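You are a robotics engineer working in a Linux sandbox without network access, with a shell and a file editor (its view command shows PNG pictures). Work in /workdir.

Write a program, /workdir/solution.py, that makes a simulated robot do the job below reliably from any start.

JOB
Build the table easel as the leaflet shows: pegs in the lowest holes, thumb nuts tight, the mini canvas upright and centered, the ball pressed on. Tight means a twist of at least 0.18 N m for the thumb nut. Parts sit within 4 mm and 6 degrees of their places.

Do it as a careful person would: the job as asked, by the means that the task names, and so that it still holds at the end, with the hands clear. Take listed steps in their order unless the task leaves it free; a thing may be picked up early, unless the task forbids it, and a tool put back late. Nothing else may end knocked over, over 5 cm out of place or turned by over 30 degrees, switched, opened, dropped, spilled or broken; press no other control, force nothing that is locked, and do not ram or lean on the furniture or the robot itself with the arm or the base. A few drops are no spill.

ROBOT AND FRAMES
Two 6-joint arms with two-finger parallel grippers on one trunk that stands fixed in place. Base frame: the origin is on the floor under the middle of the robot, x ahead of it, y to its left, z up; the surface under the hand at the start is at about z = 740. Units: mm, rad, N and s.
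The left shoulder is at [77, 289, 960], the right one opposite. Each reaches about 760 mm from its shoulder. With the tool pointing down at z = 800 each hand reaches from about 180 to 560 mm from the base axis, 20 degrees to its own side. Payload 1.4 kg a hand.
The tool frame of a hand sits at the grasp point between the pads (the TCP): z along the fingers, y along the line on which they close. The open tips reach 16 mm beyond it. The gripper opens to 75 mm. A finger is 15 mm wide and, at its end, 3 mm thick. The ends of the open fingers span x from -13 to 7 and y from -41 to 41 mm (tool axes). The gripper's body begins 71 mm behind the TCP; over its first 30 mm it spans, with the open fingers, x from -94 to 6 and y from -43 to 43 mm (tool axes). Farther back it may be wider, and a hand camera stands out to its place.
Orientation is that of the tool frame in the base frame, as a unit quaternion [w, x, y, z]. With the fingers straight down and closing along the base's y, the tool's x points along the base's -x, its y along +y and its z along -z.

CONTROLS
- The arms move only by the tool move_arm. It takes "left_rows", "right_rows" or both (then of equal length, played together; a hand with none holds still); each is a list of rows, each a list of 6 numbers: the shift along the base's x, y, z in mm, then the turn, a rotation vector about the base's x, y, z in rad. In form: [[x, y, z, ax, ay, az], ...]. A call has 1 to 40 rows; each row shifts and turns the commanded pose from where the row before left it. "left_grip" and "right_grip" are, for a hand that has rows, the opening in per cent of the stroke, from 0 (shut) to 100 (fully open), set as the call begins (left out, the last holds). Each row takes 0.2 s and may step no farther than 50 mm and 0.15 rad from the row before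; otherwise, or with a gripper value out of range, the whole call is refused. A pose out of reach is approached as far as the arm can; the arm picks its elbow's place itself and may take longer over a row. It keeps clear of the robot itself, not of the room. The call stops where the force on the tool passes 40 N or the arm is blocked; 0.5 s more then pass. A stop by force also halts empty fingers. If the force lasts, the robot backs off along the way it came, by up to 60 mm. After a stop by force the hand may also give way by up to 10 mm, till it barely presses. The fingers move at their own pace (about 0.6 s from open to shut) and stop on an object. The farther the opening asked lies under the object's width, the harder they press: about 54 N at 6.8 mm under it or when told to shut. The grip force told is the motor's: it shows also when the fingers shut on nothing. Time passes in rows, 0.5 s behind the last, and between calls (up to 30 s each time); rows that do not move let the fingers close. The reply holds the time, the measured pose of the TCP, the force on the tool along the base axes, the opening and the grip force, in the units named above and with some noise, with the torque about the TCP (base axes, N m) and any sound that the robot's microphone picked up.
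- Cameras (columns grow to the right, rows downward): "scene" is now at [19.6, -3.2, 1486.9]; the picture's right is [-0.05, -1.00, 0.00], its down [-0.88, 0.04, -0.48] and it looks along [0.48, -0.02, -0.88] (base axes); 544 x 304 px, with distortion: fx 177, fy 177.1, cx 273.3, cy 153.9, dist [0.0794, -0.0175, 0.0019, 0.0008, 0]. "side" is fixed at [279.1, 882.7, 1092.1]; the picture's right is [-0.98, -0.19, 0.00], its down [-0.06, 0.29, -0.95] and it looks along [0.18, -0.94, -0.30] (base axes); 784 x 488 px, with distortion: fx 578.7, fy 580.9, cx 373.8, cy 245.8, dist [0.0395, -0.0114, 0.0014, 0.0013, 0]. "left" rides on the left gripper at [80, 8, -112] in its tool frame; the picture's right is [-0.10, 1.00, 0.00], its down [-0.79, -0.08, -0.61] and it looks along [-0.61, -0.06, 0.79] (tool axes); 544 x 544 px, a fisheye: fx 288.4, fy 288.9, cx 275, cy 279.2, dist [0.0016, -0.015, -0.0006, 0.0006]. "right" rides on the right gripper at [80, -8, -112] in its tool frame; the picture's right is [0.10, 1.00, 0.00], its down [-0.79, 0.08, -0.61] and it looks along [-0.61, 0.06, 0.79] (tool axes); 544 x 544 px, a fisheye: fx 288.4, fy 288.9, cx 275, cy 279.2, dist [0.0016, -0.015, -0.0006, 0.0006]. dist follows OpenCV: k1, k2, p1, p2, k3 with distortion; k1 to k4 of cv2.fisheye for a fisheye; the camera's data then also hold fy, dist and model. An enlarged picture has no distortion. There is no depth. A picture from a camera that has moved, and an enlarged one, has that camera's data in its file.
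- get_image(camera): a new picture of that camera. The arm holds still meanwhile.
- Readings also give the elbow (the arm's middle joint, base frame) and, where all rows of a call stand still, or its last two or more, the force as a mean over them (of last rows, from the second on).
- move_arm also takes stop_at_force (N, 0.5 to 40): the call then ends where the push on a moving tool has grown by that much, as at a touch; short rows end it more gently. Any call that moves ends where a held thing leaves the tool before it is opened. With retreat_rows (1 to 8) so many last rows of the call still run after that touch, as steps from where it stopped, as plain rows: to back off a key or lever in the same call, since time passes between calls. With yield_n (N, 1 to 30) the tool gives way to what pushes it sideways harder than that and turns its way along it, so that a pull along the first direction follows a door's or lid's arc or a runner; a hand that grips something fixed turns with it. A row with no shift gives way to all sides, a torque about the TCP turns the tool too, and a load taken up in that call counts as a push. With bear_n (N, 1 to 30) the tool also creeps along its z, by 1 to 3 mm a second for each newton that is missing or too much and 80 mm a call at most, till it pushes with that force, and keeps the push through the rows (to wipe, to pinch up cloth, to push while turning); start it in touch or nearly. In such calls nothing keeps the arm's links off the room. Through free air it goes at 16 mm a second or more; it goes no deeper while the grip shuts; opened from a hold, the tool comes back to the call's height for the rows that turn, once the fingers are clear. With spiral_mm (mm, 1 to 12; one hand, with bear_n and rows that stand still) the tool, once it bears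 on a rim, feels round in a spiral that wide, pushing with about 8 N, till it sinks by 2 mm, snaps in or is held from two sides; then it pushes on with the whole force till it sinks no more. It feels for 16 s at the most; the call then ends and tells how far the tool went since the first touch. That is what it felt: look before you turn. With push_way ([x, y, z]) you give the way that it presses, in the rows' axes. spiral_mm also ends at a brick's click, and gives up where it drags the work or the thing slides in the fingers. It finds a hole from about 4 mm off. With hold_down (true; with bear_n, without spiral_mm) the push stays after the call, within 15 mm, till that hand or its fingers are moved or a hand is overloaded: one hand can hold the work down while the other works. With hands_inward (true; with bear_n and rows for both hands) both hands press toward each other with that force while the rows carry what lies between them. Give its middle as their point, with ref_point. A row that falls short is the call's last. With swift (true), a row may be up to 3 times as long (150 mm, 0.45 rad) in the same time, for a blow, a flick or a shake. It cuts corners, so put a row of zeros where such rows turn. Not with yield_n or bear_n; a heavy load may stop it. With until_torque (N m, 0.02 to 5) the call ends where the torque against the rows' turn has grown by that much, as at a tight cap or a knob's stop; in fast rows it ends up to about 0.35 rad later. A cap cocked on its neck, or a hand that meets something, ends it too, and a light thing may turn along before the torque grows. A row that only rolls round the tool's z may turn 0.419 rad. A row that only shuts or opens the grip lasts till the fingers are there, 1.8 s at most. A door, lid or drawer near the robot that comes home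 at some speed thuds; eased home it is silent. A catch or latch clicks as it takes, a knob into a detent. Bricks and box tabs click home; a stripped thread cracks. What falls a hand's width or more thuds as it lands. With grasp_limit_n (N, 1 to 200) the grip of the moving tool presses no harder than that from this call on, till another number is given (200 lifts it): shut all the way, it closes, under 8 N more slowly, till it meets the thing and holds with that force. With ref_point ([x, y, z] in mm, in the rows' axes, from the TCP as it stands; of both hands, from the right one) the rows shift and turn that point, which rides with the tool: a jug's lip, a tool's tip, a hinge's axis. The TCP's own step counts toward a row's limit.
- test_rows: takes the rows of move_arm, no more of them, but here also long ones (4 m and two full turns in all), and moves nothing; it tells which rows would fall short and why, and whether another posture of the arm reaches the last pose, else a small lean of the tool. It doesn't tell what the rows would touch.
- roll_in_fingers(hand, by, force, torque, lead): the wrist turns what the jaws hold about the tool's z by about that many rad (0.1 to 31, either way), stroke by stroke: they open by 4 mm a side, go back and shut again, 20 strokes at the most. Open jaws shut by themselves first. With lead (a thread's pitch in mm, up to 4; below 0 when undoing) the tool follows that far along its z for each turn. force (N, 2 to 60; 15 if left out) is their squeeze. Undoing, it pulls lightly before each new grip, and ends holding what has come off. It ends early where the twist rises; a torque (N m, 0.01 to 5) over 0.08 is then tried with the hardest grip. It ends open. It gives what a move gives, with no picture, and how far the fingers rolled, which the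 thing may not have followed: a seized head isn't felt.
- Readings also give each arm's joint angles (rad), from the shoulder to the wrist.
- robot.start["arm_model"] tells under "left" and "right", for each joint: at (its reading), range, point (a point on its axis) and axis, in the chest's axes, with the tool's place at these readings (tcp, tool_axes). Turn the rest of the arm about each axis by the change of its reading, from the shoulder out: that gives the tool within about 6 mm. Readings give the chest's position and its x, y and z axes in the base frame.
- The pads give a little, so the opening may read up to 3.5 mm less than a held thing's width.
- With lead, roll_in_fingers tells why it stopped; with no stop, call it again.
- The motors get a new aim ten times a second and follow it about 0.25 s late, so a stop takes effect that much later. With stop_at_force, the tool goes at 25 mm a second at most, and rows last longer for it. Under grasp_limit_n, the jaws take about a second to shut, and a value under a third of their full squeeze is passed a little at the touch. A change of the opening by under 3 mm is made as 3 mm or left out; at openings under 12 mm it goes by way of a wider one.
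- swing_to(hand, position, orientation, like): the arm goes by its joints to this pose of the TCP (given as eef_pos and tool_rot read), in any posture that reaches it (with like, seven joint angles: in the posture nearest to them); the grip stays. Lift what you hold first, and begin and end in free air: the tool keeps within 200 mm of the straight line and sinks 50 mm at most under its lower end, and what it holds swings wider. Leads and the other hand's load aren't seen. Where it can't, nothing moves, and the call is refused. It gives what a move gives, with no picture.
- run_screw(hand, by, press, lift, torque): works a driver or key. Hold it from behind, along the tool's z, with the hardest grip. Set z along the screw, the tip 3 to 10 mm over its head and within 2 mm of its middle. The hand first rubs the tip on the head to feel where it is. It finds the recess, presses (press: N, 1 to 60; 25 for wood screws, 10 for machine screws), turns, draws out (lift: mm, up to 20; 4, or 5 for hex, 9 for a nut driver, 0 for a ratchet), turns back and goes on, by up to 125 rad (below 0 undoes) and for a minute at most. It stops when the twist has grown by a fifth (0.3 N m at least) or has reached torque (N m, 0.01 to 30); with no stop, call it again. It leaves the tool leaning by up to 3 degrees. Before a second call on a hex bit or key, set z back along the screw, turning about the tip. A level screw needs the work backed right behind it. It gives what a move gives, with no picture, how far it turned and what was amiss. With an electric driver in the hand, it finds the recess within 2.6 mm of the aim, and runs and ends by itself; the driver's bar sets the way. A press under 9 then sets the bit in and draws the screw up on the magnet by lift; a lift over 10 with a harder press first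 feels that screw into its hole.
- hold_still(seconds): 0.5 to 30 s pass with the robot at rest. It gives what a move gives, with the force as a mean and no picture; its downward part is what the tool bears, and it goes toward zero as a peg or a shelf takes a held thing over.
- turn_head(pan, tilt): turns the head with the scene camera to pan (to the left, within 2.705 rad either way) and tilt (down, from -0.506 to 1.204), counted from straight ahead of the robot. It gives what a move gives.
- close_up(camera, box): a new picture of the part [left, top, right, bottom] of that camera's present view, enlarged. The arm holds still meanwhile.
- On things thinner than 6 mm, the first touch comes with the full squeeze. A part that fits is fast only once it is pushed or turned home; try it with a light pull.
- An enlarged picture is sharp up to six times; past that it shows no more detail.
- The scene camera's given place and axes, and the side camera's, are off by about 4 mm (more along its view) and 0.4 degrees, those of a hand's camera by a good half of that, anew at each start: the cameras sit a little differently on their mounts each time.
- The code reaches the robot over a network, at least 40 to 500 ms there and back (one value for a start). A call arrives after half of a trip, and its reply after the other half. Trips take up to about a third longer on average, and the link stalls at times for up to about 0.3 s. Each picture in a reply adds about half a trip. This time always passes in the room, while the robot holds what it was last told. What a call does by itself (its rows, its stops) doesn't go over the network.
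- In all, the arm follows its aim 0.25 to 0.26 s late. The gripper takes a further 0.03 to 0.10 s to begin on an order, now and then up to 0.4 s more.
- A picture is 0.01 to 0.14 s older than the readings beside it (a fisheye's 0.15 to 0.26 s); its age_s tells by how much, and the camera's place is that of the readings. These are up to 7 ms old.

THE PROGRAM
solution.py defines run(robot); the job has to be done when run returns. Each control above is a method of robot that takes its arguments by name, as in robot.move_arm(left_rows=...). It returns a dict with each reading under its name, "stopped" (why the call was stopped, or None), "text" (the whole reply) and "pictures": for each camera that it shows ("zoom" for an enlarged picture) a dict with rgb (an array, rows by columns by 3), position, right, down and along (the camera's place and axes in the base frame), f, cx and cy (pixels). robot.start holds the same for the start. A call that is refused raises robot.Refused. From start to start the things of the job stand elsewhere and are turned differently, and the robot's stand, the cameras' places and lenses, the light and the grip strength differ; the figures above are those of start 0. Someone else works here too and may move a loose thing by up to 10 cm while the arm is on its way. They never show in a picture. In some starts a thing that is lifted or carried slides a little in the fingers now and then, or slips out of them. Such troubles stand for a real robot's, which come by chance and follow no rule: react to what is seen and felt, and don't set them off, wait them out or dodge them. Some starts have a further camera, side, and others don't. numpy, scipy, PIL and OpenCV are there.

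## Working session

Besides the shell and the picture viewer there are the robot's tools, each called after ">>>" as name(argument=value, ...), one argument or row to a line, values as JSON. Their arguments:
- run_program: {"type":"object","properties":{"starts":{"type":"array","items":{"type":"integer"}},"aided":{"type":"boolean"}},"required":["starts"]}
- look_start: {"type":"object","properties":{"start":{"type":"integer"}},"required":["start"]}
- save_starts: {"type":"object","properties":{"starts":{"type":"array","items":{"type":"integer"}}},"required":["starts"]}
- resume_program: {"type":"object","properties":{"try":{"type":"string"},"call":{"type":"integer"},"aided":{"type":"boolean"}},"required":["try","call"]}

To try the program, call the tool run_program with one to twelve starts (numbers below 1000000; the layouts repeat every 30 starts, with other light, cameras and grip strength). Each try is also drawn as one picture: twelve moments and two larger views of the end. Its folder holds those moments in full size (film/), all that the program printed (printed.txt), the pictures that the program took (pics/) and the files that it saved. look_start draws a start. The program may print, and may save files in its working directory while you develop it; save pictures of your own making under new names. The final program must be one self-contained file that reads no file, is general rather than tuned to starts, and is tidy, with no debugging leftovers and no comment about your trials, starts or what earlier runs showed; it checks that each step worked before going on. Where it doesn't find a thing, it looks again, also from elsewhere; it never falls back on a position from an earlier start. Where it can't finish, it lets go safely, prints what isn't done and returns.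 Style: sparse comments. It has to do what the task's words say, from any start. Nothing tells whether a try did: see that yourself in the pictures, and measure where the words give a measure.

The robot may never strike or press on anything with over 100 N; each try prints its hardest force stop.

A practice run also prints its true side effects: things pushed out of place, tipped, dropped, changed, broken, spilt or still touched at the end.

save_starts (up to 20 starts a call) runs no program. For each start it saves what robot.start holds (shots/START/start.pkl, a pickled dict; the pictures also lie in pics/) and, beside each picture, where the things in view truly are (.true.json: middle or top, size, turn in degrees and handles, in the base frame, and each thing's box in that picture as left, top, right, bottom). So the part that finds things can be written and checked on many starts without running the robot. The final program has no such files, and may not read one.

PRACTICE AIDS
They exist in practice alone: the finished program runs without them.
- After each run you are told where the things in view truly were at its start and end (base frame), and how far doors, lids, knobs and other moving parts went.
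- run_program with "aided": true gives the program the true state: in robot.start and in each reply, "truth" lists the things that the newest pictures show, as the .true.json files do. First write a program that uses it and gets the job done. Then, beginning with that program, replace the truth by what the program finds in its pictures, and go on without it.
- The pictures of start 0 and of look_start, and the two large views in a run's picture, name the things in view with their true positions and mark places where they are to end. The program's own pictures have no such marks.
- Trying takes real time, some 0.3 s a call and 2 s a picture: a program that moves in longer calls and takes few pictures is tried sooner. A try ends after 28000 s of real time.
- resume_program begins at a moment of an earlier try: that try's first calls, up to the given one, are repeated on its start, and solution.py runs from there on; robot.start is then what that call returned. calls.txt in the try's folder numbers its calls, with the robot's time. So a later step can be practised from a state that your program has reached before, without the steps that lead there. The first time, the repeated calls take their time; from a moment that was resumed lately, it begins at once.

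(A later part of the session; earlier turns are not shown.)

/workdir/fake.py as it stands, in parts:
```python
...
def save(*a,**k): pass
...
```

```bash
cd /workdir && cp old/final_4.py solution.py; d=$(ls -d runs/09[3-9]* | tail -1); echo $d; grep "^H\|FAILED\|TROUBLE\|CLOCK\|Error\|VERDICT\|STROKE\|NUDGE\|nudged\|stroke [A-Za-z]* True" $d/log.txt | cut -c1-170
```

```text
runs/096_start334
STROKE right 149.99999999999997
  stroke False True -0.01 24.6 [-1.6 -1.5 -0.6]
CLOCK 6 nut 158 8 [1,0,0] [1,0,0] [0,-1,0] [0,-1,0] [0,0,-1] [0,2,1] [1,0,1]
STROKE right 157.5
  stroke False True -0.07 24.6 [1.  2.1 2. ]
H 1 snug                   h  0.92 z  0.02 q 0.85 0.68 [1,0,0] [1,0,0] [0,2,1] [1,0,1] [1,0,1]
  NUDGE 127.49999999999999 44.000000000000014 7.800000000000004
  nudged [-0.    1.43 -0.43] [-0.73 -1.22  0.4 ]
  nudged [ -0.02 -10.58  -0.38] [-2.8  -5.01 -1.52]
  nudged [-0.49  0.88 -1.55] [2.7  4.31 0.94]
  nudged [-0.56  0.    8.87] [-0.36 -0.63 -1.35]
H 1 nudged                 h -0.92 z  0.18 q 0.87 0.66 [1,0,0] [0,1,0] [1,1,1] [1,0,1] [0,2,1]
  stroke False True -0.06 24.0 [ 1.3  0.4 -0.7]
  stroke True True 0.02 24.6 [ 0.5 -0.4  0.1]
H 1 tight                  h -0.59 z  0.08 q 0.86 0.73 [0,0,0] [0,0,0] [0,1,1] [0,0,1] [0,0,1]
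CLOCK 7 nut 351 17 [0,0,0] [0,0,0] [-1,-1,0] [-1,-2,-1] [-1,0,-1] [0,1,1] [0,0,1] [0,0,1]
STROKE right 149.99999999999997
H 0 snug                   h  0.87 z  0.96 q 0.9 0.9 [0,0,0] [0,0,0] [0,1,1] [0,0,1] [0,0,1]
  NUDGE 127.49999999999999 44.000000000000014 7.800000000000001
  nudged [-0.13 -0.11  0.78] [-0.42 -0.82  1.1 ]
  nudged [ -0.35 -11.77  -0.03] [-3.66 -4.47 -1.47]
  nudged [-0.12  0.96 -1.35] [3.46 3.67 0.62]
  nudged [0.01 1.03 9.98] [2.63 3.4  0.72]
H 0 nudged                 h  0.45 z  0.47 q 0.9 0.93 [0,0,0] [-1,1,0] [-1,1,1] [0,1,1] [-1,2,0]
  stroke False True -0.09 24.6 [ 0.5  0.6 -0.7]
  stroke True True -0.03 24.0 [-2.2 -1.5 -0.4]
H 0 tight                  h  0.22 z  0.14 q 0.93 0.89 [0,0,0] [0,0,0] [0,1,1] [-1,1,1] [-1,1,1]
CLOCK 8 nut 392 19 [0,0,0] [0,0,0] [-1,-1,0] [-1,-2,0] [-1,0,-1] [0,1,1] [-1,1,1] [-1,1,1] [184,-465,-226]
```

```bash
cd /workdir && python final.py solution.py && cp solution.py old/final_5.py && diff old/final_4.py solution.py; grep -c "truth\|open(\|pickle" solution.py; ls -d runs/*start401* 2>/dev/null
```

```text
undefined set()
unused globals [] ['numpy']
unused attrs set()
3078 lines
2187c2187
<         self.seated, self.fastened, self.steady = {}, set(), set()
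---
>         self.seated, self.run_down, self.fastened, self.steady = {}, set(), set(), set()
2612c2612
<             for forward, up in ((0, 0), (free + 6, 0), (0, 0), (0, 11)):
---
>             for forward, up in ((0, 0), (free + 7.5, 0), (0, 0), (0, 11)):
2617c2617,2620
<         """Runs the nut down in long strokes, then makes it tight in a slow one that stops at the twist."""
---
>         """Runs the nut down in long strokes, then makes it tight in a slow one that stops at the twist.
> 
>         The nudged rail stays forward only while the other nut holds it, so the first nut waits for the second.
>         """
2619c2622
<         turned, unseen, snug, nudged = 0.0, 0.0, False, False
---
>         turned, unseen, snug, nudged = 0.0, 0.0, seat in self.run_down, False
2620a2624,2629
>             if snug and not nudged and self.height(seat) < 2.2:
>                 self.run_down.add(seat)
>                 if len(self.run_down) < 2:
>                     return self.withdraw(arm)
>                 snug, nudged = False, True
>                 self.nudge_rail(arm, seat, grip, span)
2634a2644
>                     self.run_down.add(seat)
2637,2639d2646
<             if snug and not nudged and self.height(seat) < 2.2:
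<                 snug, nudged = False, True
<                 self.nudge_rail(arm, seat, grip, span)
2834a2842,2843
> # The first nut has a second turn, to be made tight.
> TURNS = SEATS[:8] + SEATS[6:7] + SEATS[8:]
3036c3045
<                 + [(f"fitting the {s.kind}", partial(self.install, s), 12) for s in SEATS])
---
>                 + [(f"fitting the {s.kind}", partial(self.install, s), 12) for s in TURNS])
0
```

>>> run_program(
  starts=[4010,4011,4012,4013,4014,4015,4016,4017,4018,4019],
)

```text
start 4010: the program ran to its end; ended at 2327 s after 973 calls; force stops 0; side effects: none; picture: runs/097_start4010/film.png
truly, at the start (base frame, mm): easel base middle [565.0, 109.0, 764.0], turned -76.0 degrees; easel upright middle [408.0, 313.0, 748.0], turned -1.0 degrees; ledge peg middle [455.0, -225.0, 747.0], turned 79.0 degrees; easel upright middle [488.0, 368.0, 748.0], turned 20.0 degrees; ledge peg middle [508.0, -229.0, 747.0], turned 25.0 degrees; canvas ledge middle [481.0, -94.0, 750.0], turned -18.0 degrees; cross rail middle [404.0, 90.0, 748.0], turned 97.0 degrees; easel mast middle [338.0, 328.0, 746.0], turned -10.0 degrees; mini canvas middle [609.0, 380.0, 821.0], turned -99.0 degrees; canvas clamp middle [630.0, -221.0, 753.0], turned -86.0 degrees; thumb nut middle [517.0, -356.0, 747.0], turned 51.0 degrees; thumb nut middle [325.0, -69.0, 747.0], turned 45.0 degrees; mast ball middle [661.0, -99.0, 751.0], turned 21.0 degrees; peg holder middle [360.0, -250.0, 755.0], turned -90.0 degrees; wine charm box middle [380.0, -690.0, 753.0], turned -82.0 degrees; varnish jar middle [380.0, -790.0, 760.0], turned -90.0 degrees
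truly, at the end (base frame, mm): easel base middle [415.0, 91.0, 764.0], turned 74.0 degrees; easel upright middle [407.0, 26.0, 848.0], turned 73.0 degrees; ledge peg middle [454.0, 147.0, 803.0], turned 77.0 degrees; easel upright middle [443.0, 150.0, 848.0], turned 73.0 degrees; ledge peg middle [419.0, 22.0, 803.0], turned 95.0 degrees; canvas ledge middle [443.0, 82.0, 821.0], turned 74.0 degrees; cross rail middle [413.0, 91.0, 916.0], turned 74.0 degrees; easel mast middle [418.0, 90.0, 887.0], turned 74.0 degrees; mini canvas middle [439.0, 82.0, 898.0], turned 74.0 degrees; canvas clamp middle [414.0, 92.0, 976.0], turned 74.0 degrees; thumb nut middle [429.0, 154.0, 931.0], turned 107.0 degrees; thumb nut middle [393.0, 30.0, 931.0], turned 70.0 degrees; mast ball middle [395.0, 97.0, 1015.0], turned 91.0 degrees; peg holder middle [360.0, -250.0, 755.0], turned -90.0 degrees; wine charm box middle [380.0, -690.0, 753.0], turned -82.0 degrees
The canvas doesn't sit right yet. Working it home.
The canvas doesn't sit right yet. Working it home.
The canvas doesn't sit right yet. Working it home.
The canvas holder has shifted. Pushing it back.
The easel is built.

start 4011: the program ran to its end; ended at 2280 s after 980 calls; force stops 0; side effects: none; picture: runs/097_start4011/film.png
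truly, at the start (base frame, mm): easel base middle [326.0, 229.0, 764.0], turned -174.0 degrees; easel upright middle [319.0, 539.0, 748.0], turned 8.0 degrees; ledge peg middle [199.0, -226.0, 747.0], turned -175.0 degrees; easel upright middle [450.0, 492.0, 748.0], turned -17.0 degrees; ledge peg middle [338.0, -139.0, 747.0], turned -163.0 degrees; canvas ledge middle [370.0, 41.0, 750.0], turned 0.0 degrees; cross rail middle [493.0, -91.0, 748.0], turned 147.0 degrees; easel mast middle [252.0, 542.0, 746.0], turned 5.0 degrees; mini canvas middle [586.0, 401.0, 821.0], turned -117.0 degrees; canvas clamp middle [302.0, -283.0, 753.0], turned -78.0 degrees; thumb nut middle [303.0, 100.0, 747.0], turned -175.0 degrees; thumb nut middle [521.0, -190.0, 747.0], turned 102.0 degrees; mast ball middle [527.0, 229.0, 751.0], turned -72.0 degrees; wine charm box middle [280.0, -590.0, 753.0], turned -82.0 degrees; peg holder middle [260.0, -150.0, 755.0], turned -90.0 degrees; brush box middle [390.0, -630.0, 751.0], turned -92.0 degrees
truly, at the end (base frame, mm): easel base middle [329.0, 28.0, 764.0], turned 164.0 degrees; easel upright middle [394.0, 21.0, 848.0], turned -18.0 degrees; ledge peg middle [273.0, 68.0, 803.0], turned -171.0 degrees; easel upright middle [270.0, 57.0, 848.0], turned -18.0 degrees; ledge peg middle [398.0, 33.0, 803.0], turned 156.0 degrees; canvas ledge middle [338.0, 57.0, 821.0], turned 164.0 degrees; cross rail middle [329.0, 27.0, 916.0], turned -17.0 degrees; easel mast middle [330.0, 32.0, 887.0], turned -17.0 degrees; mini canvas middle [336.0, 54.0, 898.0], turned 164.0 degrees; canvas clamp middle [328.0, 29.0, 976.0], turned 163.0 degrees; thumb nut middle [266.0, 43.0, 931.0], turned 151.0 degrees; thumb nut middle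 [390.0, 7.0, 931.0], turned -116.0 degrees; mast ball middle [323.0, 9.0, 1015.0], turned -115.0 degrees; wine charm box middle [280.0, -590.0, 753.0], turned -82.0 degrees; brush box middle [390.0, -630.0, 751.0], turned -92.0 degrees; varnish jar middle [280.0, -690.0, 760.0], turned -90.0 degrees
While fitting the peg: the right arm was stopped: stopped in row 8 (right hand): the held thing left the tool; the commanded pose is now the measured one. Trying again.
The peg doesn't sit right yet. Working it home.
While fitting the ledge: the ledge is held badly. Trying again.
While fitting the nut: the nut has slipped from the fingers. Trying again.
While fitting the nut: the left arm was stopped: stopped in row 4 (left hand): the held thing left the tool; the commanded pose is now the measured one. Trying again.
While fitting the mast: the mast lies the other way round. Trying again.
The easel is built.

start 4012: the program ran to its end; ended at 2076 s after 872 calls; force stops 0; side effects: none; picture: runs/097_start4012/film.png
truly, at the start (base frame, mm): easel base middle [472.0, 182.0, 764.0], turned -122.0 degrees; easel upright middle [459.0, 501.0, 748.0], turned 7.0 degrees; ledge peg middle [334.0, 6.0, 747.0], turned -130.0 degrees; easel upright middle [505.0, 481.0, 748.0], turned 0.0 degrees; ledge peg middle [479.0, -153.0, 747.0], turned 10.0 degrees; canvas ledge middle [514.0, -7.0, 750.0], turned 178.0 degrees; cross rail middle [472.0, -85.0, 748.0], turned 173.0 degrees; easel mast middle [374.0, 505.0, 746.0], turned -3.0 degrees; mini canvas middle [641.0, 468.0, 821.0], turned -129.0 degrees; canvas clamp middle [550.0, -232.0, 753.0], turned 2.0 degrees; thumb nut middle [694.0, -57.0, 747.0], turned -12.0 degrees; thumb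 nut middle [611.0, -111.0, 747.0], turned -49.0 degrees; mast ball middle [713.0, 85.0, 751.0], turned 81.0 degrees; peg holder middle [410.0, -200.0, 755.0], turned -90.0 degrees; wine charm box middle [430.0, -640.0, 753.0], turned -82.0 degrees; varnish jar middle [430.0, -740.0, 760.0], turned -90.0 degrees
truly, at the end (base frame, mm): easel base middle [454.0, 0.0, 764.0], turned 73.0 degrees; easel upright middle [446.0, -65.0, 848.0], turned 71.0 degrees; ledge peg middle [458.0, -69.0, 803.0], turned 77.0 degrees; easel upright middle [483.0, 59.0, 848.0], turned 72.0 degrees; ledge peg middle [495.0, 56.0, 803.0], turned 79.0 degrees; canvas ledge middle [483.0, -8.0, 821.0], turned 73.0 degrees; cross rail middle [452.0, 1.0, 916.0], turned -107.0 degrees; easel mast middle [457.0, 0.0, 887.0], turned 73.0 degrees; mini canvas middle [479.0, -8.0, 898.0], turned 73.0 degrees; canvas clamp middle [454.0, 2.0, 976.0], turned 73.0 degrees; thumb nut middle [469.0, 64.0, 931.0], turned 51.0 degrees; thumb nut middle [432.0, -61.0, 931.0], turned -103.0 degrees; mast ball middle [434.0, 8.0, 1015.0], turned 5.0 degrees; wine charm box middle [430.0, -640.0, 753.0], turned -82.0 degrees; varnish jar middle [430.0, -740.0, 760.0], turned -90.0 degrees; peg holder middle [410.0, -200.0, 755.0], turned -90.0 degrees
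The easel is built.

start 4013: the program ran to its end; ended at 2009 s after 838 calls; force stops 0; side effects: none; picture: runs/097_start4013/film.png
truly, at the start (base frame, mm): easel base middle [544.0, 153.0, 764.0], turned -1.0 degrees; easel upright middle [505.0, 400.0, 748.0], turned 3.0 degrees; ledge peg middle [602.0, -103.0, 747.0], turned -54.0 degrees; easel upright middle [559.0, 394.0, 748.0], turned -11.0 degrees; ledge peg middle [696.0, -157.0, 747.0], turned -20.0 degrees; canvas ledge middle [603.0, -6.0, 750.0], turned 5.0 degrees; cross rail middle [608.0, -242.0, 748.0], turned -98.0 degrees; easel mast middle [446.0, 404.0, 746.0], turned -9.0 degrees; mini canvas middle [687.0, 392.0, 821.0], turned -61.0 degrees; canvas clamp middle [434.0, -155.0, 753.0], turned 72.0 degrees; thumb nut middle [549.0, -127.0, 747.0], turned 125.0 degrees; thumb nut middle [518.0, -282.0, 747.0], turned -51.0 degrees; mast ball middle [416.0, -5.0, 751.0], turned -55.0 degrees; peg holder middle [460.0, -250.0, 755.0], turned -90.0 degrees; wine charm box middle [480.0, -690.0, 753.0], turned -82.0 degrees
truly, at the end (base frame, mm): easel base middle [506.0, 156.0, 764.0], turned 28.0 degrees; easel upright middle [454.0, 116.0, 848.0], turned 27.0 degrees; ledge peg middle [459.0, 105.0, 803.0], turned 50.0 degrees; easel upright middle [568.0, 177.0, 848.0], turned 27.0 degrees; ledge peg middle [574.0, 167.0, 803.0], turned 33.0 degrees; canvas ledge middle [520.0, 130.0, 821.0], turned 28.0 degrees; cross rail middle [506.0, 158.0, 916.0], turned -152.0 degrees; easel mast middle [508.0, 154.0, 887.0], turned 28.0 degrees; mini canvas middle [519.0, 134.0, 898.0], turned 28.0 degrees; canvas clamp middle [507.0, 157.0, 976.0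], turned 28.0 degrees; thumb nut middle [447.0, 129.0, 931.0], turned -172.0 degrees; thumb nut middle [562.0, 190.0, 931.0], turned -119.0 degrees; mast ball middle [497.0, 175.0, 1015.0], turned -64.0 degrees; peg holder middle [460.0, -250.0, 755.0], turned -90.0 degrees; wine charm box middle [480.0, -690.0, 753.0], turned -82.0 degrees
The canvas holder has shifted. Pushing it back.
The easel is built.

start 4014: the program ran to its end; ended at 1846 s after 828 calls; force stops 0; side effects: none; picture: runs/097_start4014/film.png
truly, at the start (base frame, mm): easel base middle [496.0, 146.0, 764.0], turned -163.0 degrees; easel upright middle [458.0, 436.0, 748.0], turned -9.0 degrees; ledge peg middle [703.0, -92.0, 747.0], turned 29.0 degrees; easel upright middle [561.0, 398.0, 748.0], turned 14.0 degrees; ledge peg middle [569.0, -5.0, 747.0], turned -41.0 degrees; canvas ledge middle [725.0, 151.0, 750.0], turned -92.0 degrees; cross rail middle [442.0, -75.0, 748.0], turned 58.0 degrees; easel mast middle [384.0, 447.0, 746.0], turned 6.0 degrees; mini canvas middle [711.0, 424.0, 821.0], turned -52.0 degrees; canvas clamp middle [554.0, -183.0, 753.0], turned -149.0 degrees; thumb nut middle [659.0, -173.0, 747.0], turned -153.0 degrees; thumb nut middle [644.0, -2.0, 747.0], turned 156.0 degrees; mast ball middle [516.0, -284.0, 751.0], turned 156.0 degrees; peg holder middle [410.0, -250.0, 755.0], turned -90.0 degrees; wine charm box middle [430.0, -690.0, 753.0], turned -82.0 degrees; varnish jar middle [430.0, -790.0, 760.0], turned -90.0 degrees
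truly, at the end (base frame, mm): easel base middle [451.0, -46.0, 764.0], turned -111.0 degrees; easel upright middle [418.0, -104.0, 848.0], turned 70.0 degrees; ledge peg middle [406.0, -99.0, 803.0], turned -115.0 degrees; easel upright middle [464.0, 18.0, 848.0], turned 69.0 degrees; ledge peg middle [453.0, 22.0, 803.0], turned -117.0 degrees; canvas ledge middle [423.0, -37.0, 821.0], turned -111.0 degrees; cross rail middle [454.0, -49.0, 915.0], turned 69.0 degrees; easel mast middle [450.0, -46.0, 887.0], turned 69.0 degrees; mini canvas middle [711.0, 424.0, 821.0], turned -52.0 degrees; canvas clamp middle [554.0, -183.0, 753.0], turned -149.0 degrees; thumb nut middle [480.0, 12.0, 930.0], turned -118.0 degrees; thumb nut middle [434.0, -109.0, 930.0], turned 139.0 degrees; mast ball middle [516.0, -284.0, 751.0], turned 156.0 degrees; peg holder middle [410.0, -250.0, 755.0], turned -90.0 degrees; wine charm box middle [430.0, -690.0, 753.0], turned -82.0 degrees
While setting the base down: the right arm was stopped: stopped in row 8 (right hand): the held thing left the tool; the commanded pose is now the measured one. Trying again.
While fitting the peg: the peg isn't where it was. Trying again.
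While fitting the nut: the fingers lost the nut. Trying again.
While fitting the canvas: no grip gets the canvas to its place. Trying again.
While fitting the canvas: no grip gets the canvas to its place. Trying again.
While fitting the canvas: no grip gets the canvas to its place. Trying again.
While fitting the canvas: no grip gets the canvas to its place. Trying again.
While fitting the canvas: no grip gets the canvas to its place. Trying again.
While fitting the canvas: no grip gets the canvas to its place. Trying again.
While fitting the canvas: no grip gets the canvas to its place. Trying again.
While fitting the canvas: no grip gets the canvas to its place. Trying again.
While fitting the canvas: no grip gets the canvas to its place. Trying again.
While fitting the canvas: no grip gets the canvas to its place. Trying again.
While fitting the canvas: no grip gets the canvas to its place. Trying again.
Stopped while fitting the canvas: no grip gets the canvas to its place.
Not done: fitting the canvas, fitting the clamp, fitting the ball.

start 4015: the program ran to its end; ended at 1786 s after 806 calls; force stops 0; side effects: none; picture: runs/097_start4015/film.png
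truly, at the start (base frame, mm): easel base middle [523.0, 85.0, 764.0], turned 89.0 degrees; easel upright middle [413.0, 375.0, 748.0], turned -5.0 degrees; ledge peg middle [320.0, -28.0, 747.0], turned -54.0 degrees; easel upright middle [468.0, 329.0, 748.0], turned -6.0 degrees; ledge peg middle [603.0, -181.0, 747.0], turned 155.0 degrees; canvas ledge middle [441.0, -105.0, 750.0], turned -1.0 degrees; cross rail middle [446.0, -168.0, 748.0], turned 180.0 degrees; easel mast middle [323.0, 341.0, 746.0], turned -11.0 degrees; mini canvas middle [565.0, 347.0, 821.0], turned -104.0 degrees; canvas clamp middle [538.0, -269.0, 753.0], turned 52.0 degrees; thumb nut middle [405.0, -372.0, 747.0], turned 162.0 degrees; thumb nut middle [427.0, -265.0, 747.0], turned -140.0 degrees; mast ball middle [652.0, -43.0, 751.0], turned 73.0 degrees; peg holder middle [360.0, -300.0, 755.0], turned -90.0 degrees
truly, at the end (base frame, mm): easel base middle [391.0, 97.0, 764.0], turned -179.0 degrees; easel upright middle [456.0, 109.0, 848.0], turned -1.0 degrees; ledge peg middle [456.0, 120.0, 803.0], turned 176.0 degrees; easel upright middle [326.0, 107.0, 848.0], turned 0.0 degrees; ledge peg middle [326.0, 119.0, 803.0], turned 174.0 degrees; canvas ledge middle [391.0, 127.0, 821.0], turned -179.0 degrees; cross rail middle [391.0, 96.0, 916.0], turned -179.0 degrees; easel mast middle [391.0, 100.0, 887.0], turned 1.0 degrees; mini canvas middle [392.0, 124.0, 898.0], turned -180.0 degrees; canvas clamp middle [391.0, 97.0, 976.0], turned -179.0 degrees; thumb nut middle [326.0, 93.0, 931.0], turned -62.0 degrees; thumb nut middle [456.0, 94.0, 931.0], turned -74.0 degrees; mast ball middle [391.0, 76.0, 1015.0], turned 28.0 degrees; peg holder middle [360.0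, -300.0, 755.0], turned -90.0 degrees; wine charm box middle [380.0, -740.0, 753.0], turned -82.0 degrees; canvas holder middle [566.0, 347.0, 755.0], turned -104.0 degrees
While fitting the nut: the nut isn't where it was. Trying again.
The easel is built.

start 4016: the program ran to its end; ended at 1788 s after 727 calls; force stops 0; side effects: none; picture: runs/097_start4016/film.png
truly, at the start (base frame, mm): easel base middle [300.0, 160.0, 764.0], turned 4.0 degrees; easel upright middle [313.0, 359.0, 748.0], turned -9.0 degrees; ledge peg middle [458.0, -242.0, 747.0], turned 173.0 degrees; easel upright middle [382.0, 382.0, 748.0], turned -14.0 degrees; ledge peg middle [327.0, -173.0, 747.0], turned -171.0 degrees; canvas ledge middle [329.0, -28.0, 750.0], turned -171.0 degrees; cross rail middle [574.0, -10.0, 748.0], turned -83.0 degrees; easel mast middle [248.0, 447.0, 746.0], turned 7.0 degrees; mini canvas middle [499.0, 429.0, 821.0], turned -105.0 degrees; canvas clamp middle [550.0, -214.0, 753.0], turned -172.0 degrees; thumb nut middle [486.0, -50.0, 747.0], turned -51.0 degrees; thumb nut middle [443.0, -163.0, 747.0], turned -169.0 degrees; mast ball middle [481.0, 162.0, 751.0], turned -37.0 degrees; peg holder middle [260.0, -250.0, 755.0], turned -90.0 degrees; wine charm box middle [280.0, -690.0, 753.0], turned -82.0 degrees; canvas holder middle [500.0, 429.0, 755.0], turned -105.0 degrees
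truly, at the end (base frame, mm): easel base middle [332.0, 19.0, 764.0], turned 165.0 degrees; easel upright middle [272.0, 47.0, 848.0], turned -17.0 degrees; ledge peg middle [400.0, 24.0, 803.0], turned 162.0 degrees; easel upright middle [397.0, 13.0, 848.0], turned -16.0 degrees; ledge peg middle [275.0, 58.0, 803.0], turned 161.0 degrees; canvas ledge middle [340.0, 48.0, 821.0], turned 165.0 degrees; cross rail middle [332.0, 18.0, 916.0], turned -15.0 degrees; easel mast middle [333.0, 22.0, 887.0], turned -15.0 degrees; mini canvas middle [338.0, 45.0, 898.0], turned 165.0 degrees; canvas clamp middle [332.0, 19.0, 976.0], turned 165.0 degrees; thumb nut middle [393.0, -1.0, 931.0], turned -43.0 degrees; thumb nut middle [268.0, 33.0, 931.0], turned -55.0 degrees; mast ball middle [327.0, -1.0, 1015.0], turned -72.0 degrees; wine charm box middle [280.0, -690.0, 753.0], turned -82.0 degrees; peg holder middle [260.0, -250.0, 755.0], turned -90.0 degrees; canvas holder middle [500.0, 429.0, 755.0], turned -105.0 degrees
The easel is built.

start 4017: the program ran to its end; ended at 2209 s after 901 calls; force stops 0; side effects: none; picture: runs/097_start4017/film.png
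truly, at the start (base frame, mm): easel base middle [523.0, 64.0, 764.0], turned -86.0 degrees; easel upright middle [470.0, 326.0, 748.0], turned -6.0 degrees; ledge peg middle [647.0, -245.0, 747.0], turned -32.0 degrees; easel upright middle [568.0, 310.0, 748.0], turned 9.0 degrees; ledge peg middle [504.0, -378.0, 747.0], turned 174.0 degrees; canvas ledge middle [498.0, -226.0, 750.0], turned -87.0 degrees; cross rail middle [372.0, 4.0, 748.0], turned 104.0 degrees; easel mast middle [403.0, 341.0, 746.0], turned 6.0 degrees; mini canvas middle [733.0, 329.0, 821.0], turned -113.0 degrees; canvas clamp middle [625.0, -105.0, 753.0], turned 6.0 degrees; thumb nut middle [559.0, -375.0, 747.0], turned -105.0 degrees; thumb nut middle [587.0, -272.0, 747.0], turned 122.0 degrees; mast ball middle [574.0, -197.0, 751.0], turned -11.0 degrees; peg holder middle [410.0, -350.0, 755.0], turned -90.0 degrees; wine charm box middle [430.0, -790.0, 753.0], turned -82.0 degrees
truly, at the end (base frame, mm): easel base middle [438.0, -167.0, 764.0], turned 90.0 degrees; easel upright middle [449.0, -232.0, 848.0], turned 89.0 degrees; ledge peg middle [460.0, -101.0, 803.0], turned 95.0 degrees; easel upright middle [449.0, -102.0, 848.0], turned 89.0 degrees; ledge peg middle [462.0, -232.0, 803.0], turned 86.0 degrees; canvas ledge middle [468.0, -167.0, 821.0], turned 90.0 degrees; cross rail middle [437.0, -168.0, 916.0], turned 90.0 degrees; easel mast middle [441.0, -167.0, 887.0], turned 90.0 degrees; mini canvas middle [465.0, -168.0, 898.0], turned 90.0 degrees; canvas clamp middle [438.0, -167.0, 976.0], turned 90.0 degrees; thumb nut middle [435.0, -232.0, 931.0], turned 106.0 degrees; thumb nut middle [434.0, -102.0, 931.0], turned -52.0 degrees; mast ball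 middle [418.0, -167.0, 1015.0], turned -137.0 degrees; peg holder middle [410.0, -350.0, 755.0], turned -90.0 degrees
While fitting the ledge: the ledge isn't where it was. Trying again.
The canvas doesn't sit right yet. Working it home.
The canvas holder has shifted. Pushing it back.
The easel is built.

start 4018: the program ran to its end; ended at 2924 s after 1196 calls; force stops 0; side effects: none; picture: runs/097_start4018/film.png
truly, at the start (base frame, mm): easel base middle [566.0, 212.0, 764.0], turned -102.0 degrees; easel upright middle [464.0, 543.0, 748.0], turned 2.0 degrees; ledge peg middle [671.0, -166.0, 747.0], turned 45.0 degrees; easel upright middle [512.0, 504.0, 748.0], turned -4.0 degrees; ledge peg middle [697.0, -34.0, 747.0], turned 85.0 degrees; canvas ledge middle [530.0, 37.0, 750.0], turned 0.0 degrees; cross rail middle [368.0, 70.0, 748.0], turned 91.0 degrees; easel mast middle [394.0, 456.0, 746.0], turned -11.0 degrees; mini canvas middle [696.0, 527.0, 821.0], turned -73.0 degrees; canvas clamp middle [475.0, -86.0, 753.0], turned -96.0 degrees; thumb nut middle [614.0, -69.0, 747.0], turned 144.0 degrees; thumb nut middle [503.0, -158.0, 747.0], turned -39.0 degrees; mast ball middle [384.0, 291.0, 751.0], turned 166.0 degrees; peg holder middle [410.0, -150.0, 755.0], turned -90.0 degrees; wine charm box middle [430.0, -590.0, 753.0], turned -82.0 degrees; varnish jar middle [430.0, -690.0, 760.0], turned -90.0 degrees
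truly, at the end (base frame, mm): easel base middle [502.0, 223.0, 764.0], turned -31.0 degrees; easel upright middle [441.0, 246.0, 848.0], turned 148.0 degrees; ledge peg middle [435.0, 236.0, 803.0], turned -25.0 degrees; easel upright middle [552.0, 179.0, 848.0], turned 148.0 degrees; ledge peg middle [546.0, 169.0, 803.0], turned -23.0 degrees; canvas ledge middle [487.0, 197.0, 821.0], turned -31.0 degrees; cross rail middle [503.0, 224.0, 916.0], turned 149.0 degrees; easel mast middle [500.0, 220.0, 887.0], turned 149.0 degrees; mini canvas middle [489.0, 201.0, 898.0], turned -31.0 degrees; canvas clamp middle [503.0, 223.0, 976.0], turned -31.0 degrees; thumb nut middle [559.0, 192.0, 931.0], turned 128.0 degrees; thumb nut middle [448.0, 259.0, 931.0], turned 78.0 degrees; mast ball middle [513.0, 241.0, 1015.0], turned 166.0 degrees; wine charm box middle [430.0, -590.0, 753.0], turned -82.0 degrees; varnish jar middle [430.0, -690.0, 760.0], turned -90.0 degrees; brush box middle [540.0, -630.0, 751.0], turned -92.0 degrees
While fitting the ledge: the left arm was stopped: stopped in row 4 (left hand): the held thing left the tool; the commanded pose is now the measured one. Trying again.
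While fitting the mast: the mast can't be made out at the easel. Trying again.
While fitting the mast: the mast can't be made out at the easel. Trying again.
While fitting the mast: the mast can't be made out at the easel. Trying again.
While fitting the mast: the mast can't be made out at the easel. Trying again.
While fitting the mast: the left arm was stopped: stopped in row 14 (left hand): the held thing left the tool; the commanded pose is now the measured one. Trying again.
While fitting the mast: the mast can't be made out at the easel. Trying again.
While fitting the mast: the mast can't be made out at the easel. Trying again.
While fitting the mast: the mast can't be made out at the easel. Trying again.
While fitting the mast: the mast has slipped from the fingers. Trying again.
While fitting the mast: the mast can't be made out at the easel. Trying again.
The canvas holder has shifted. Pushing it back.
The easel is built.

start 4019: the program ran to its end; ended at 2052 s after 794 calls; force stops 0; side effects: none; picture: runs/097_start4019/film.png
truly, at the start (base frame, mm): easel base middle [484.0, 225.0, 764.0], turned -6.0 degrees; easel upright middle [393.0, 461.0, 748.0], turned -5.0 degrees; ledge peg middle [407.0, 94.0, 747.0], turned 130.0 degrees; easel upright middle [456.0, 510.0, 748.0], turned 6.0 degrees; ledge peg middle [312.0, 48.0, 747.0], turned -39.0 degrees; canvas ledge middle [469.0, 29.0, 750.0], turned -1.0 degrees; cross rail middle [477.0, -45.0, 748.0], turned 5.0 degrees; easel mast middle [323.0, 531.0, 746.0], turned -8.0 degrees; mini canvas middle [577.0, 562.0, 821.0], turned -108.0 degrees; canvas clamp middle [565.0, -108.0, 753.0], turned -93.0 degrees; thumb nut middle [311.0, 254.0, 747.0], turned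 -66.0 degrees; thumb nut middle [546.0, -191.0, 747.0], turned 167.0 degrees; mast ball middle [673.0, 264.0, 751.0], turned 121.0 degrees; wine charm box middle [380.0, -590.0, 753.0], turned -82.0 degrees; peg holder middle [360.0, -150.0, 755.0], turned -90.0 degrees; varnish jar middle [380.0, -690.0, 760.0], turned -90.0 degrees
truly, at the end (base frame, mm): easel base middle [415.0, 226.0, 764.0], turned -166.0 degrees; easel upright middle [349.0, 221.0, 848.0], turned 13.0 degrees; ledge peg middle [346.0, 232.0, 803.0], turned -160.0 degrees; easel upright middle [475.0, 253.0, 848.0], turned 13.0 degrees; ledge peg middle [472.0, 264.0, 803.0], turned -170.0 degrees; canvas ledge middle [408.0, 255.0, 821.0], turned -166.0 degrees; cross rail middle [416.0, 225.0, 916.0], turned 14.0 degrees; easel mast middle [414.0, 229.0, 887.0], turned 14.0 degrees; mini canvas middle [409.0, 252.0, 898.0], turned -166.0 degrees; canvas clamp middle [416.0, 225.0, 976.0], turned -166.0 degrees; thumb nut middle [479.0, 238.0, 931.0], turned 21.0 degrees; thumb nut middle [353.0, 206.0, 931.0], turned -129.0 degrees; mast ball middle [420.0, 206.0, 1015.0], turned 93.0 degrees; wine charm box middle [380.0, -590.0, 753.0], turned -82.0 degrees; varnish jar middle [380.0, -690.0, 760.0], turned -90.0 degrees; brush box middle [490.0, -630.0, 751.0], turned -92.0 degrees
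While taking bearings: the left hand's camera doesn't find the parts where the head saw them. Trying again.
The easel is built.
```

```bash
cd /workdir && cat > tmp/e097.txt <<'EOF'
4010: easel base [415,91,764] 74; easel upright [407,26,848] 73; ledge peg [454,147,803] 0; easel upright [443,150,848] 73; ledge peg [419,22,803] 0; canvas ledge [443,82,821] 74; cross rail [413,91,916] 74; easel mast [418,90,887] 74; mini canvas [439,82,898] 74; canvas clamp [414,92,976] 74; thumb nut [429,154,931] 0; thumb nut [393,30,931] 0; mast ball [395,97,1015] 0
4011: easel base [329,28,764] 164; easel upright [394,21,848] -18; ledge peg [273,68,803] 0; easel upright [270,57,848] -18; ledge peg [398,33,803] 0; canvas ledge [338,57,821] 164; cross rail [329,27,916] -17; easel mast [330,32,887] -17; mini canvas [336,54,898] 164; canvas clamp [328,29,976] 163; thumb nut [266,43,931] 0; thumb nut [390,7,931] 0; mast ball [323,9,1015] 0
4012: easel base [454,0,764] 73; easel upright [446,-65,848] 71; ledge peg [458,-69,803] 0; easel upright [483,59,848] 72; ledge peg [495,56,803] 0; canvas ledge [483,-8,821] 73; cross rail [452,1,916] -107; easel mast [457,0,887] 73; mini canvas [479,-8,898] 73; canvas clamp [454,2,976] 73; thumb nut [469,64,931] 0; thumb nut [432,-61,931] 0; mast ball [434,8,1015] 0
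4013: easel base [506,156,764] 28; easel upright [454,116,848] 27; ledge peg [459,105,803] 0; easel upright [568,177,848] 27; ledge peg [574,167,803] 0; canvas ledge [520,130,821] 28; cross rail [506,158,916] -152; easel mast [508,154,887] 28; mini canvas [519,134,898] 28; canvas clamp [507,157,976] 28; thumb nut [447,129,931] 0; thumb nut [562,190,931] 0; mast ball [497,175,1015] 0
4015: easel base [391,97,764] -179; easel upright [456,109,848] -1; ledge peg [456,120,803] 0; easel upright [326,107,848] 0; ledge peg [326,119,803] 0; canvas ledge [391,127,821] -179; cross rail [391,96,916] -179; easel mast [391,100,887] 1; mini canvas [392,124,898] -180; canvas clamp [391,97,976] -179; thumb nut [326,93,931] 0; thumb nut [456,94,931] 0; mast ball [391,76,1015] 0
4016: easel base [332,19,764] 165; easel upright [272,47,848] -17; ledge peg [400,24,803] 0; easel upright [397,13,848] -16; ledge peg [275,58,803] 0; canvas ledge [340,48,821] 165; cross rail [332,18,916] -15; easel mast [333,22,887] -15; mini canvas [338,45,898] 165; canvas clamp [332,19,976] 165; thumb nut [393,-1,931] 0; thumb nut [268,33,931] 0; mast ball [327,-1,1015] 0
4017: easel base [438,-167,764] 90; easel upright [449,-232,848] 89; ledge peg [460,-101,803] 0; easel upright [449,-102,848] 89; ledge peg [462,-232,803] 0; canvas ledge [468,-167,821] 90; cross rail [437,-168,916] 90; easel mast [441,-167,887] 90; mini canvas [465,-168,898] 90; canvas clamp [438,-167,976] 90; thumb nut [435,-232,931] 0; thumb nut [434,-102,931] 0; mast ball [418,-167,1015] 0
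4018: easel base [502,223,764] -31; easel upright [441,246,848] 148; ledge peg [435,236,803] 0; easel upright [552,179,848] 148; ledge peg [546,169,803] 0; canvas ledge [487,197,821] -31; cross rail [503,224,916] 149; easel mast [500,220,887] 149; mini canvas [489,201,898] -31; canvas clamp [503,223,976] -31; thumb nut [559,192,931] 0; thumb nut [448,259,931] 0; mast ball [513,241,1015] 0
4019: easel base [415,226,764] -166; easel upright [349,221,848] 13; ledge peg [346,232,803] 0; easel upright [475,253,848] 13; ledge peg [472,264,803] 0; canvas ledge [408,255,821] -166; cross rail [416,225,916] 14; easel mast [414,229,887] 14; mini canvas [409,252,898] -166; canvas clamp [416,225,976] -166; thumb nut [479,238,931] 0; thumb nut [353,206,931] 0; mast ball [420,206,1015] 0
EOF
python ends.py tmp/e097.txt; cmp solution.py old/final_5.py && echo same; cmp solution.py runs/097_start4010/solution.py && echo "is the program that ran"
python - <<'EOF'
from PIL import Image
import glob
ims=[]
for s in (4010,4011,4012,4013,4015,4016,4017,4018,4019):
    im=Image.open(f'runs/097_start{s}/film.png').convert('RGB').crop((960,410,1280,590)).resize((512,288), Image.LANCZOS); ims.append(im)
W=Image.new('RGB',(1536,864))
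for i,im in enumerate(ims): W.paste(im,((i%3)*512,(i//3)*288))
W.save('tmp/ends097.png')
EOF
```

```text
4010 worst 4.0 | upri 1.4(0,1,0) upri 1.1(-1,1,0) peg 1.2(-0,-1,-0) peg 0.6(-0,-0,-0) ledg 1.4(-1,1,-1) rail 1.8(-1,1,1) nut 1.7(0,1,1) nut 1.4(-1,1,1) mast 1.5(-0,2,-0) canv 4.0(-2,3,-1) clam 3.7(1,3,-1) ball 3.1(0,3,-1)
4011 worst 2.5 | upri 0.7(1,0,0) upri 0.3(-0,-0,-0) peg 2.1(0,-2,-0) peg 1.3(-0,-1,-0) ledg 1.1(-1,-0,-1) rail 0.9(-0,1,1) nut 1.1(1,0,1) nut 0.9(-0,-0,1) mast 0.7(0,1,-0) canv 2.4(0,2,-1) clam 2.5(1,1,-2) ball 2.3(1,2,-1)
4012 worst 4.0 | upri 0.5(1,0,0) upri 1.1(-0,1,0) peg 2.3(0,-2,-1) peg 1.3(1,-1,-0) ledg 1.2(1,0,-1) rail 2.0(0,2,1) nut 0.9(0,0,1) nut 1.8(1,1,1) mast 2.0(1,2,-0) canv 2.9(-0,3,-1) clam 3.6(2,3,-1) ball 4.0(2,4,-1)
4013 worst 3.6 | upri 0.7(0,1,0) upri 1.1(-0,1,0) peg 1.3(-0,-1,-0) peg 0.6(0,-0,-0) ledg 1.0(0,1,-1) rail 1.8(1,1,1) nut 1.3(0,1,1) nut 1.2(0,1,1) mast 2.1(1,2,-0) canv 3.6(1,3,-1) clam 3.2(1,3,-1) ball 3.3(1,3,-1)
4015 worst 3.2 | upri 0.7(-0,1,0) upri 0.5(-0,0,0) peg 0.4(-0,-0,-0) peg 1.5(-0,-1,-0) ledg 1.0(-1,0,-1) rail 0.9(0,1,1) nut 1.5(0,1,1) nut 0.8(0,-0,1) mast 1.7(-0,2,-0) canv 2.8(-1,2,-1) clam 2.6(0,2,-1) ball 3.2(0,3,-1)
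4016 worst 2.9 | upri 0.8(1,1,0) upri 0.2(0,0,-0) peg 0.9(1,-1,-0) peg 1.2(0,-1,-0) ledg 0.9(-0,0,-1) rail 0.9(-0,1,1) nut 1.4(1,0,1) nut 1.0(0,-0,1) mast 1.5(-0,2,-0) canv 2.7(1,2,-1) clam 2.6(0,2,-1) ball 2.9(-0,3,-1)
4017 worst 2.6 | upri 0.6(-0,1,0) upri 0.6(-0,1,0) peg 2.3(0,-2,-1) peg 1.0(1,-0,-0) ledg 0.9(-0,0,-1) rail 1.4(-1,1,1) nut 0.8(-0,-0,1) nut 1.4(-0,1,1) mast 1.7(-0,2,-0) canv 2.5(-1,2,-1) clam 2.6(-0,2,-1) ball 2.3(-0,2,-1)
4018 worst 3.4 | upri 0.9(1,-0,-0) upri 0.7(1,-0,-0) peg 1.9(1,-2,-0) peg 2.0(1,-2,-0) ledg 1.0(1,0,-1) rail 1.3(0,1,1) nut 0.9(0,-0,1) nut 0.9(-0,-0,1) mast 1.1(-0,1,-0) canv 3.4(0,3,-1) clam 3.1(1,3,-1) ball 3.3(0,3,-1)
4019 worst 3.7 | upri 0.3(0,-0,-0) upri 0.5(0,0,0) peg 1.5(1,-1,-0) peg 1.0(0,-1,-0) ledg 0.9(-0,0,-1) rail 1.3(-1,1,1) nut 1.2(-0,1,1) nut 1.7(-0,1,1) mast 1.5(0,2,-0) canv 2.6(-0,2,-1) clam 3.7(-1,3,-1) ball 2.9(-0,3,-1)
same
is the program that ran
```

View /workdir/runs/097_start4014/film.png

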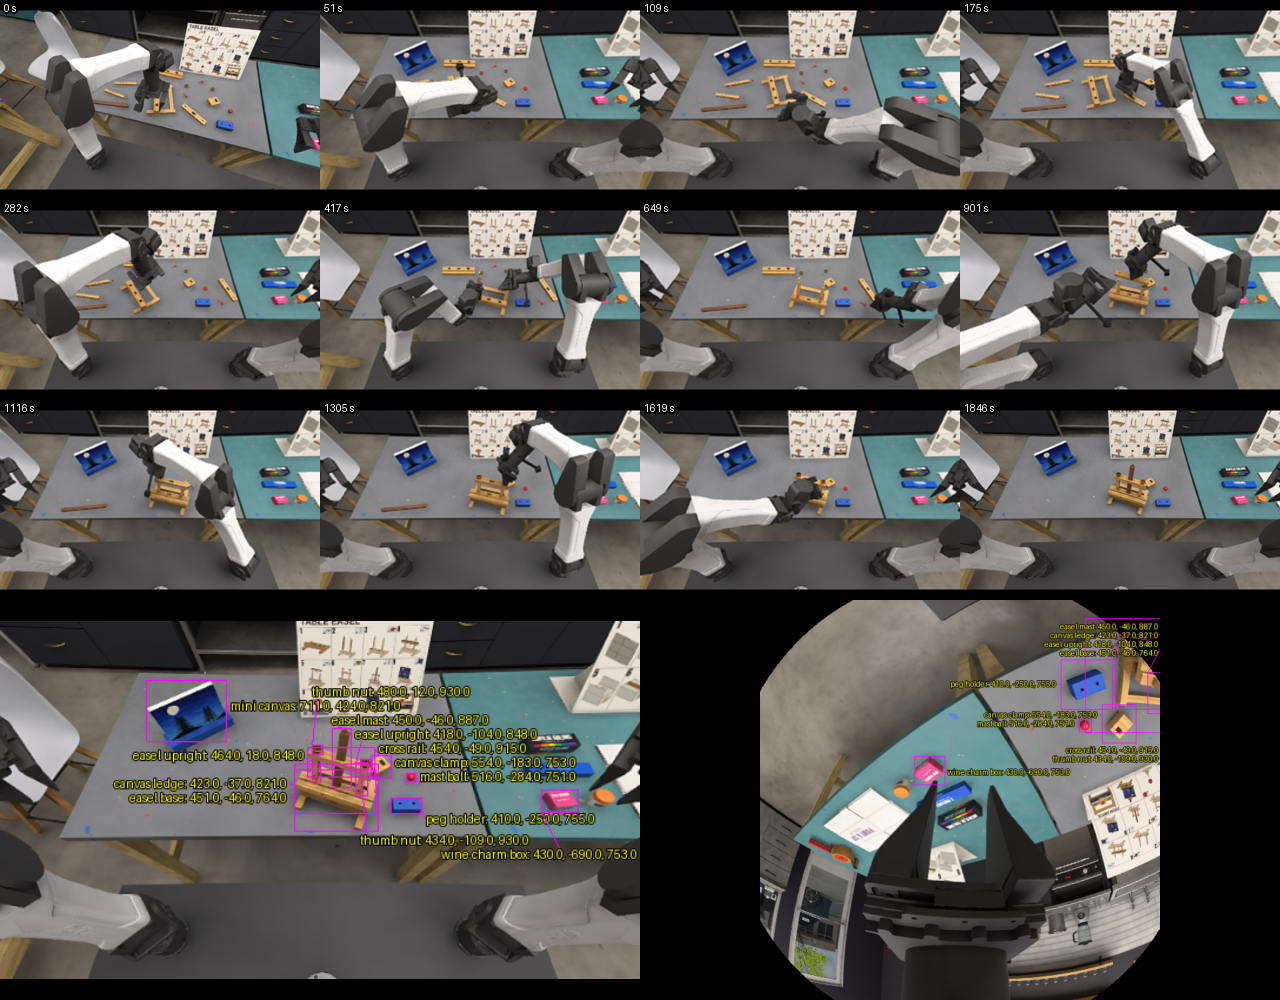

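View /workdir/tmp/ends097.png

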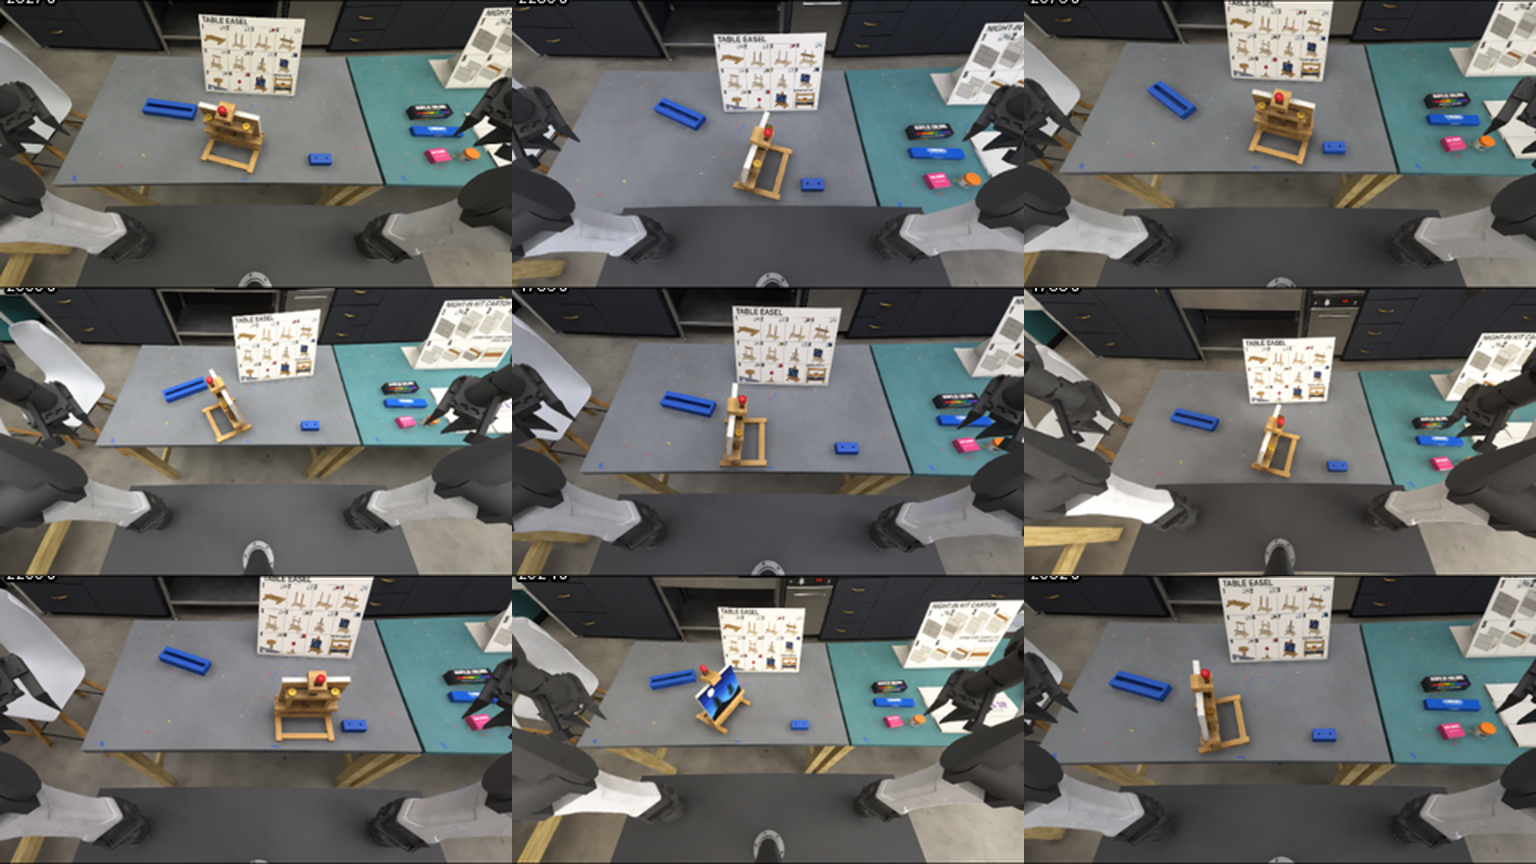

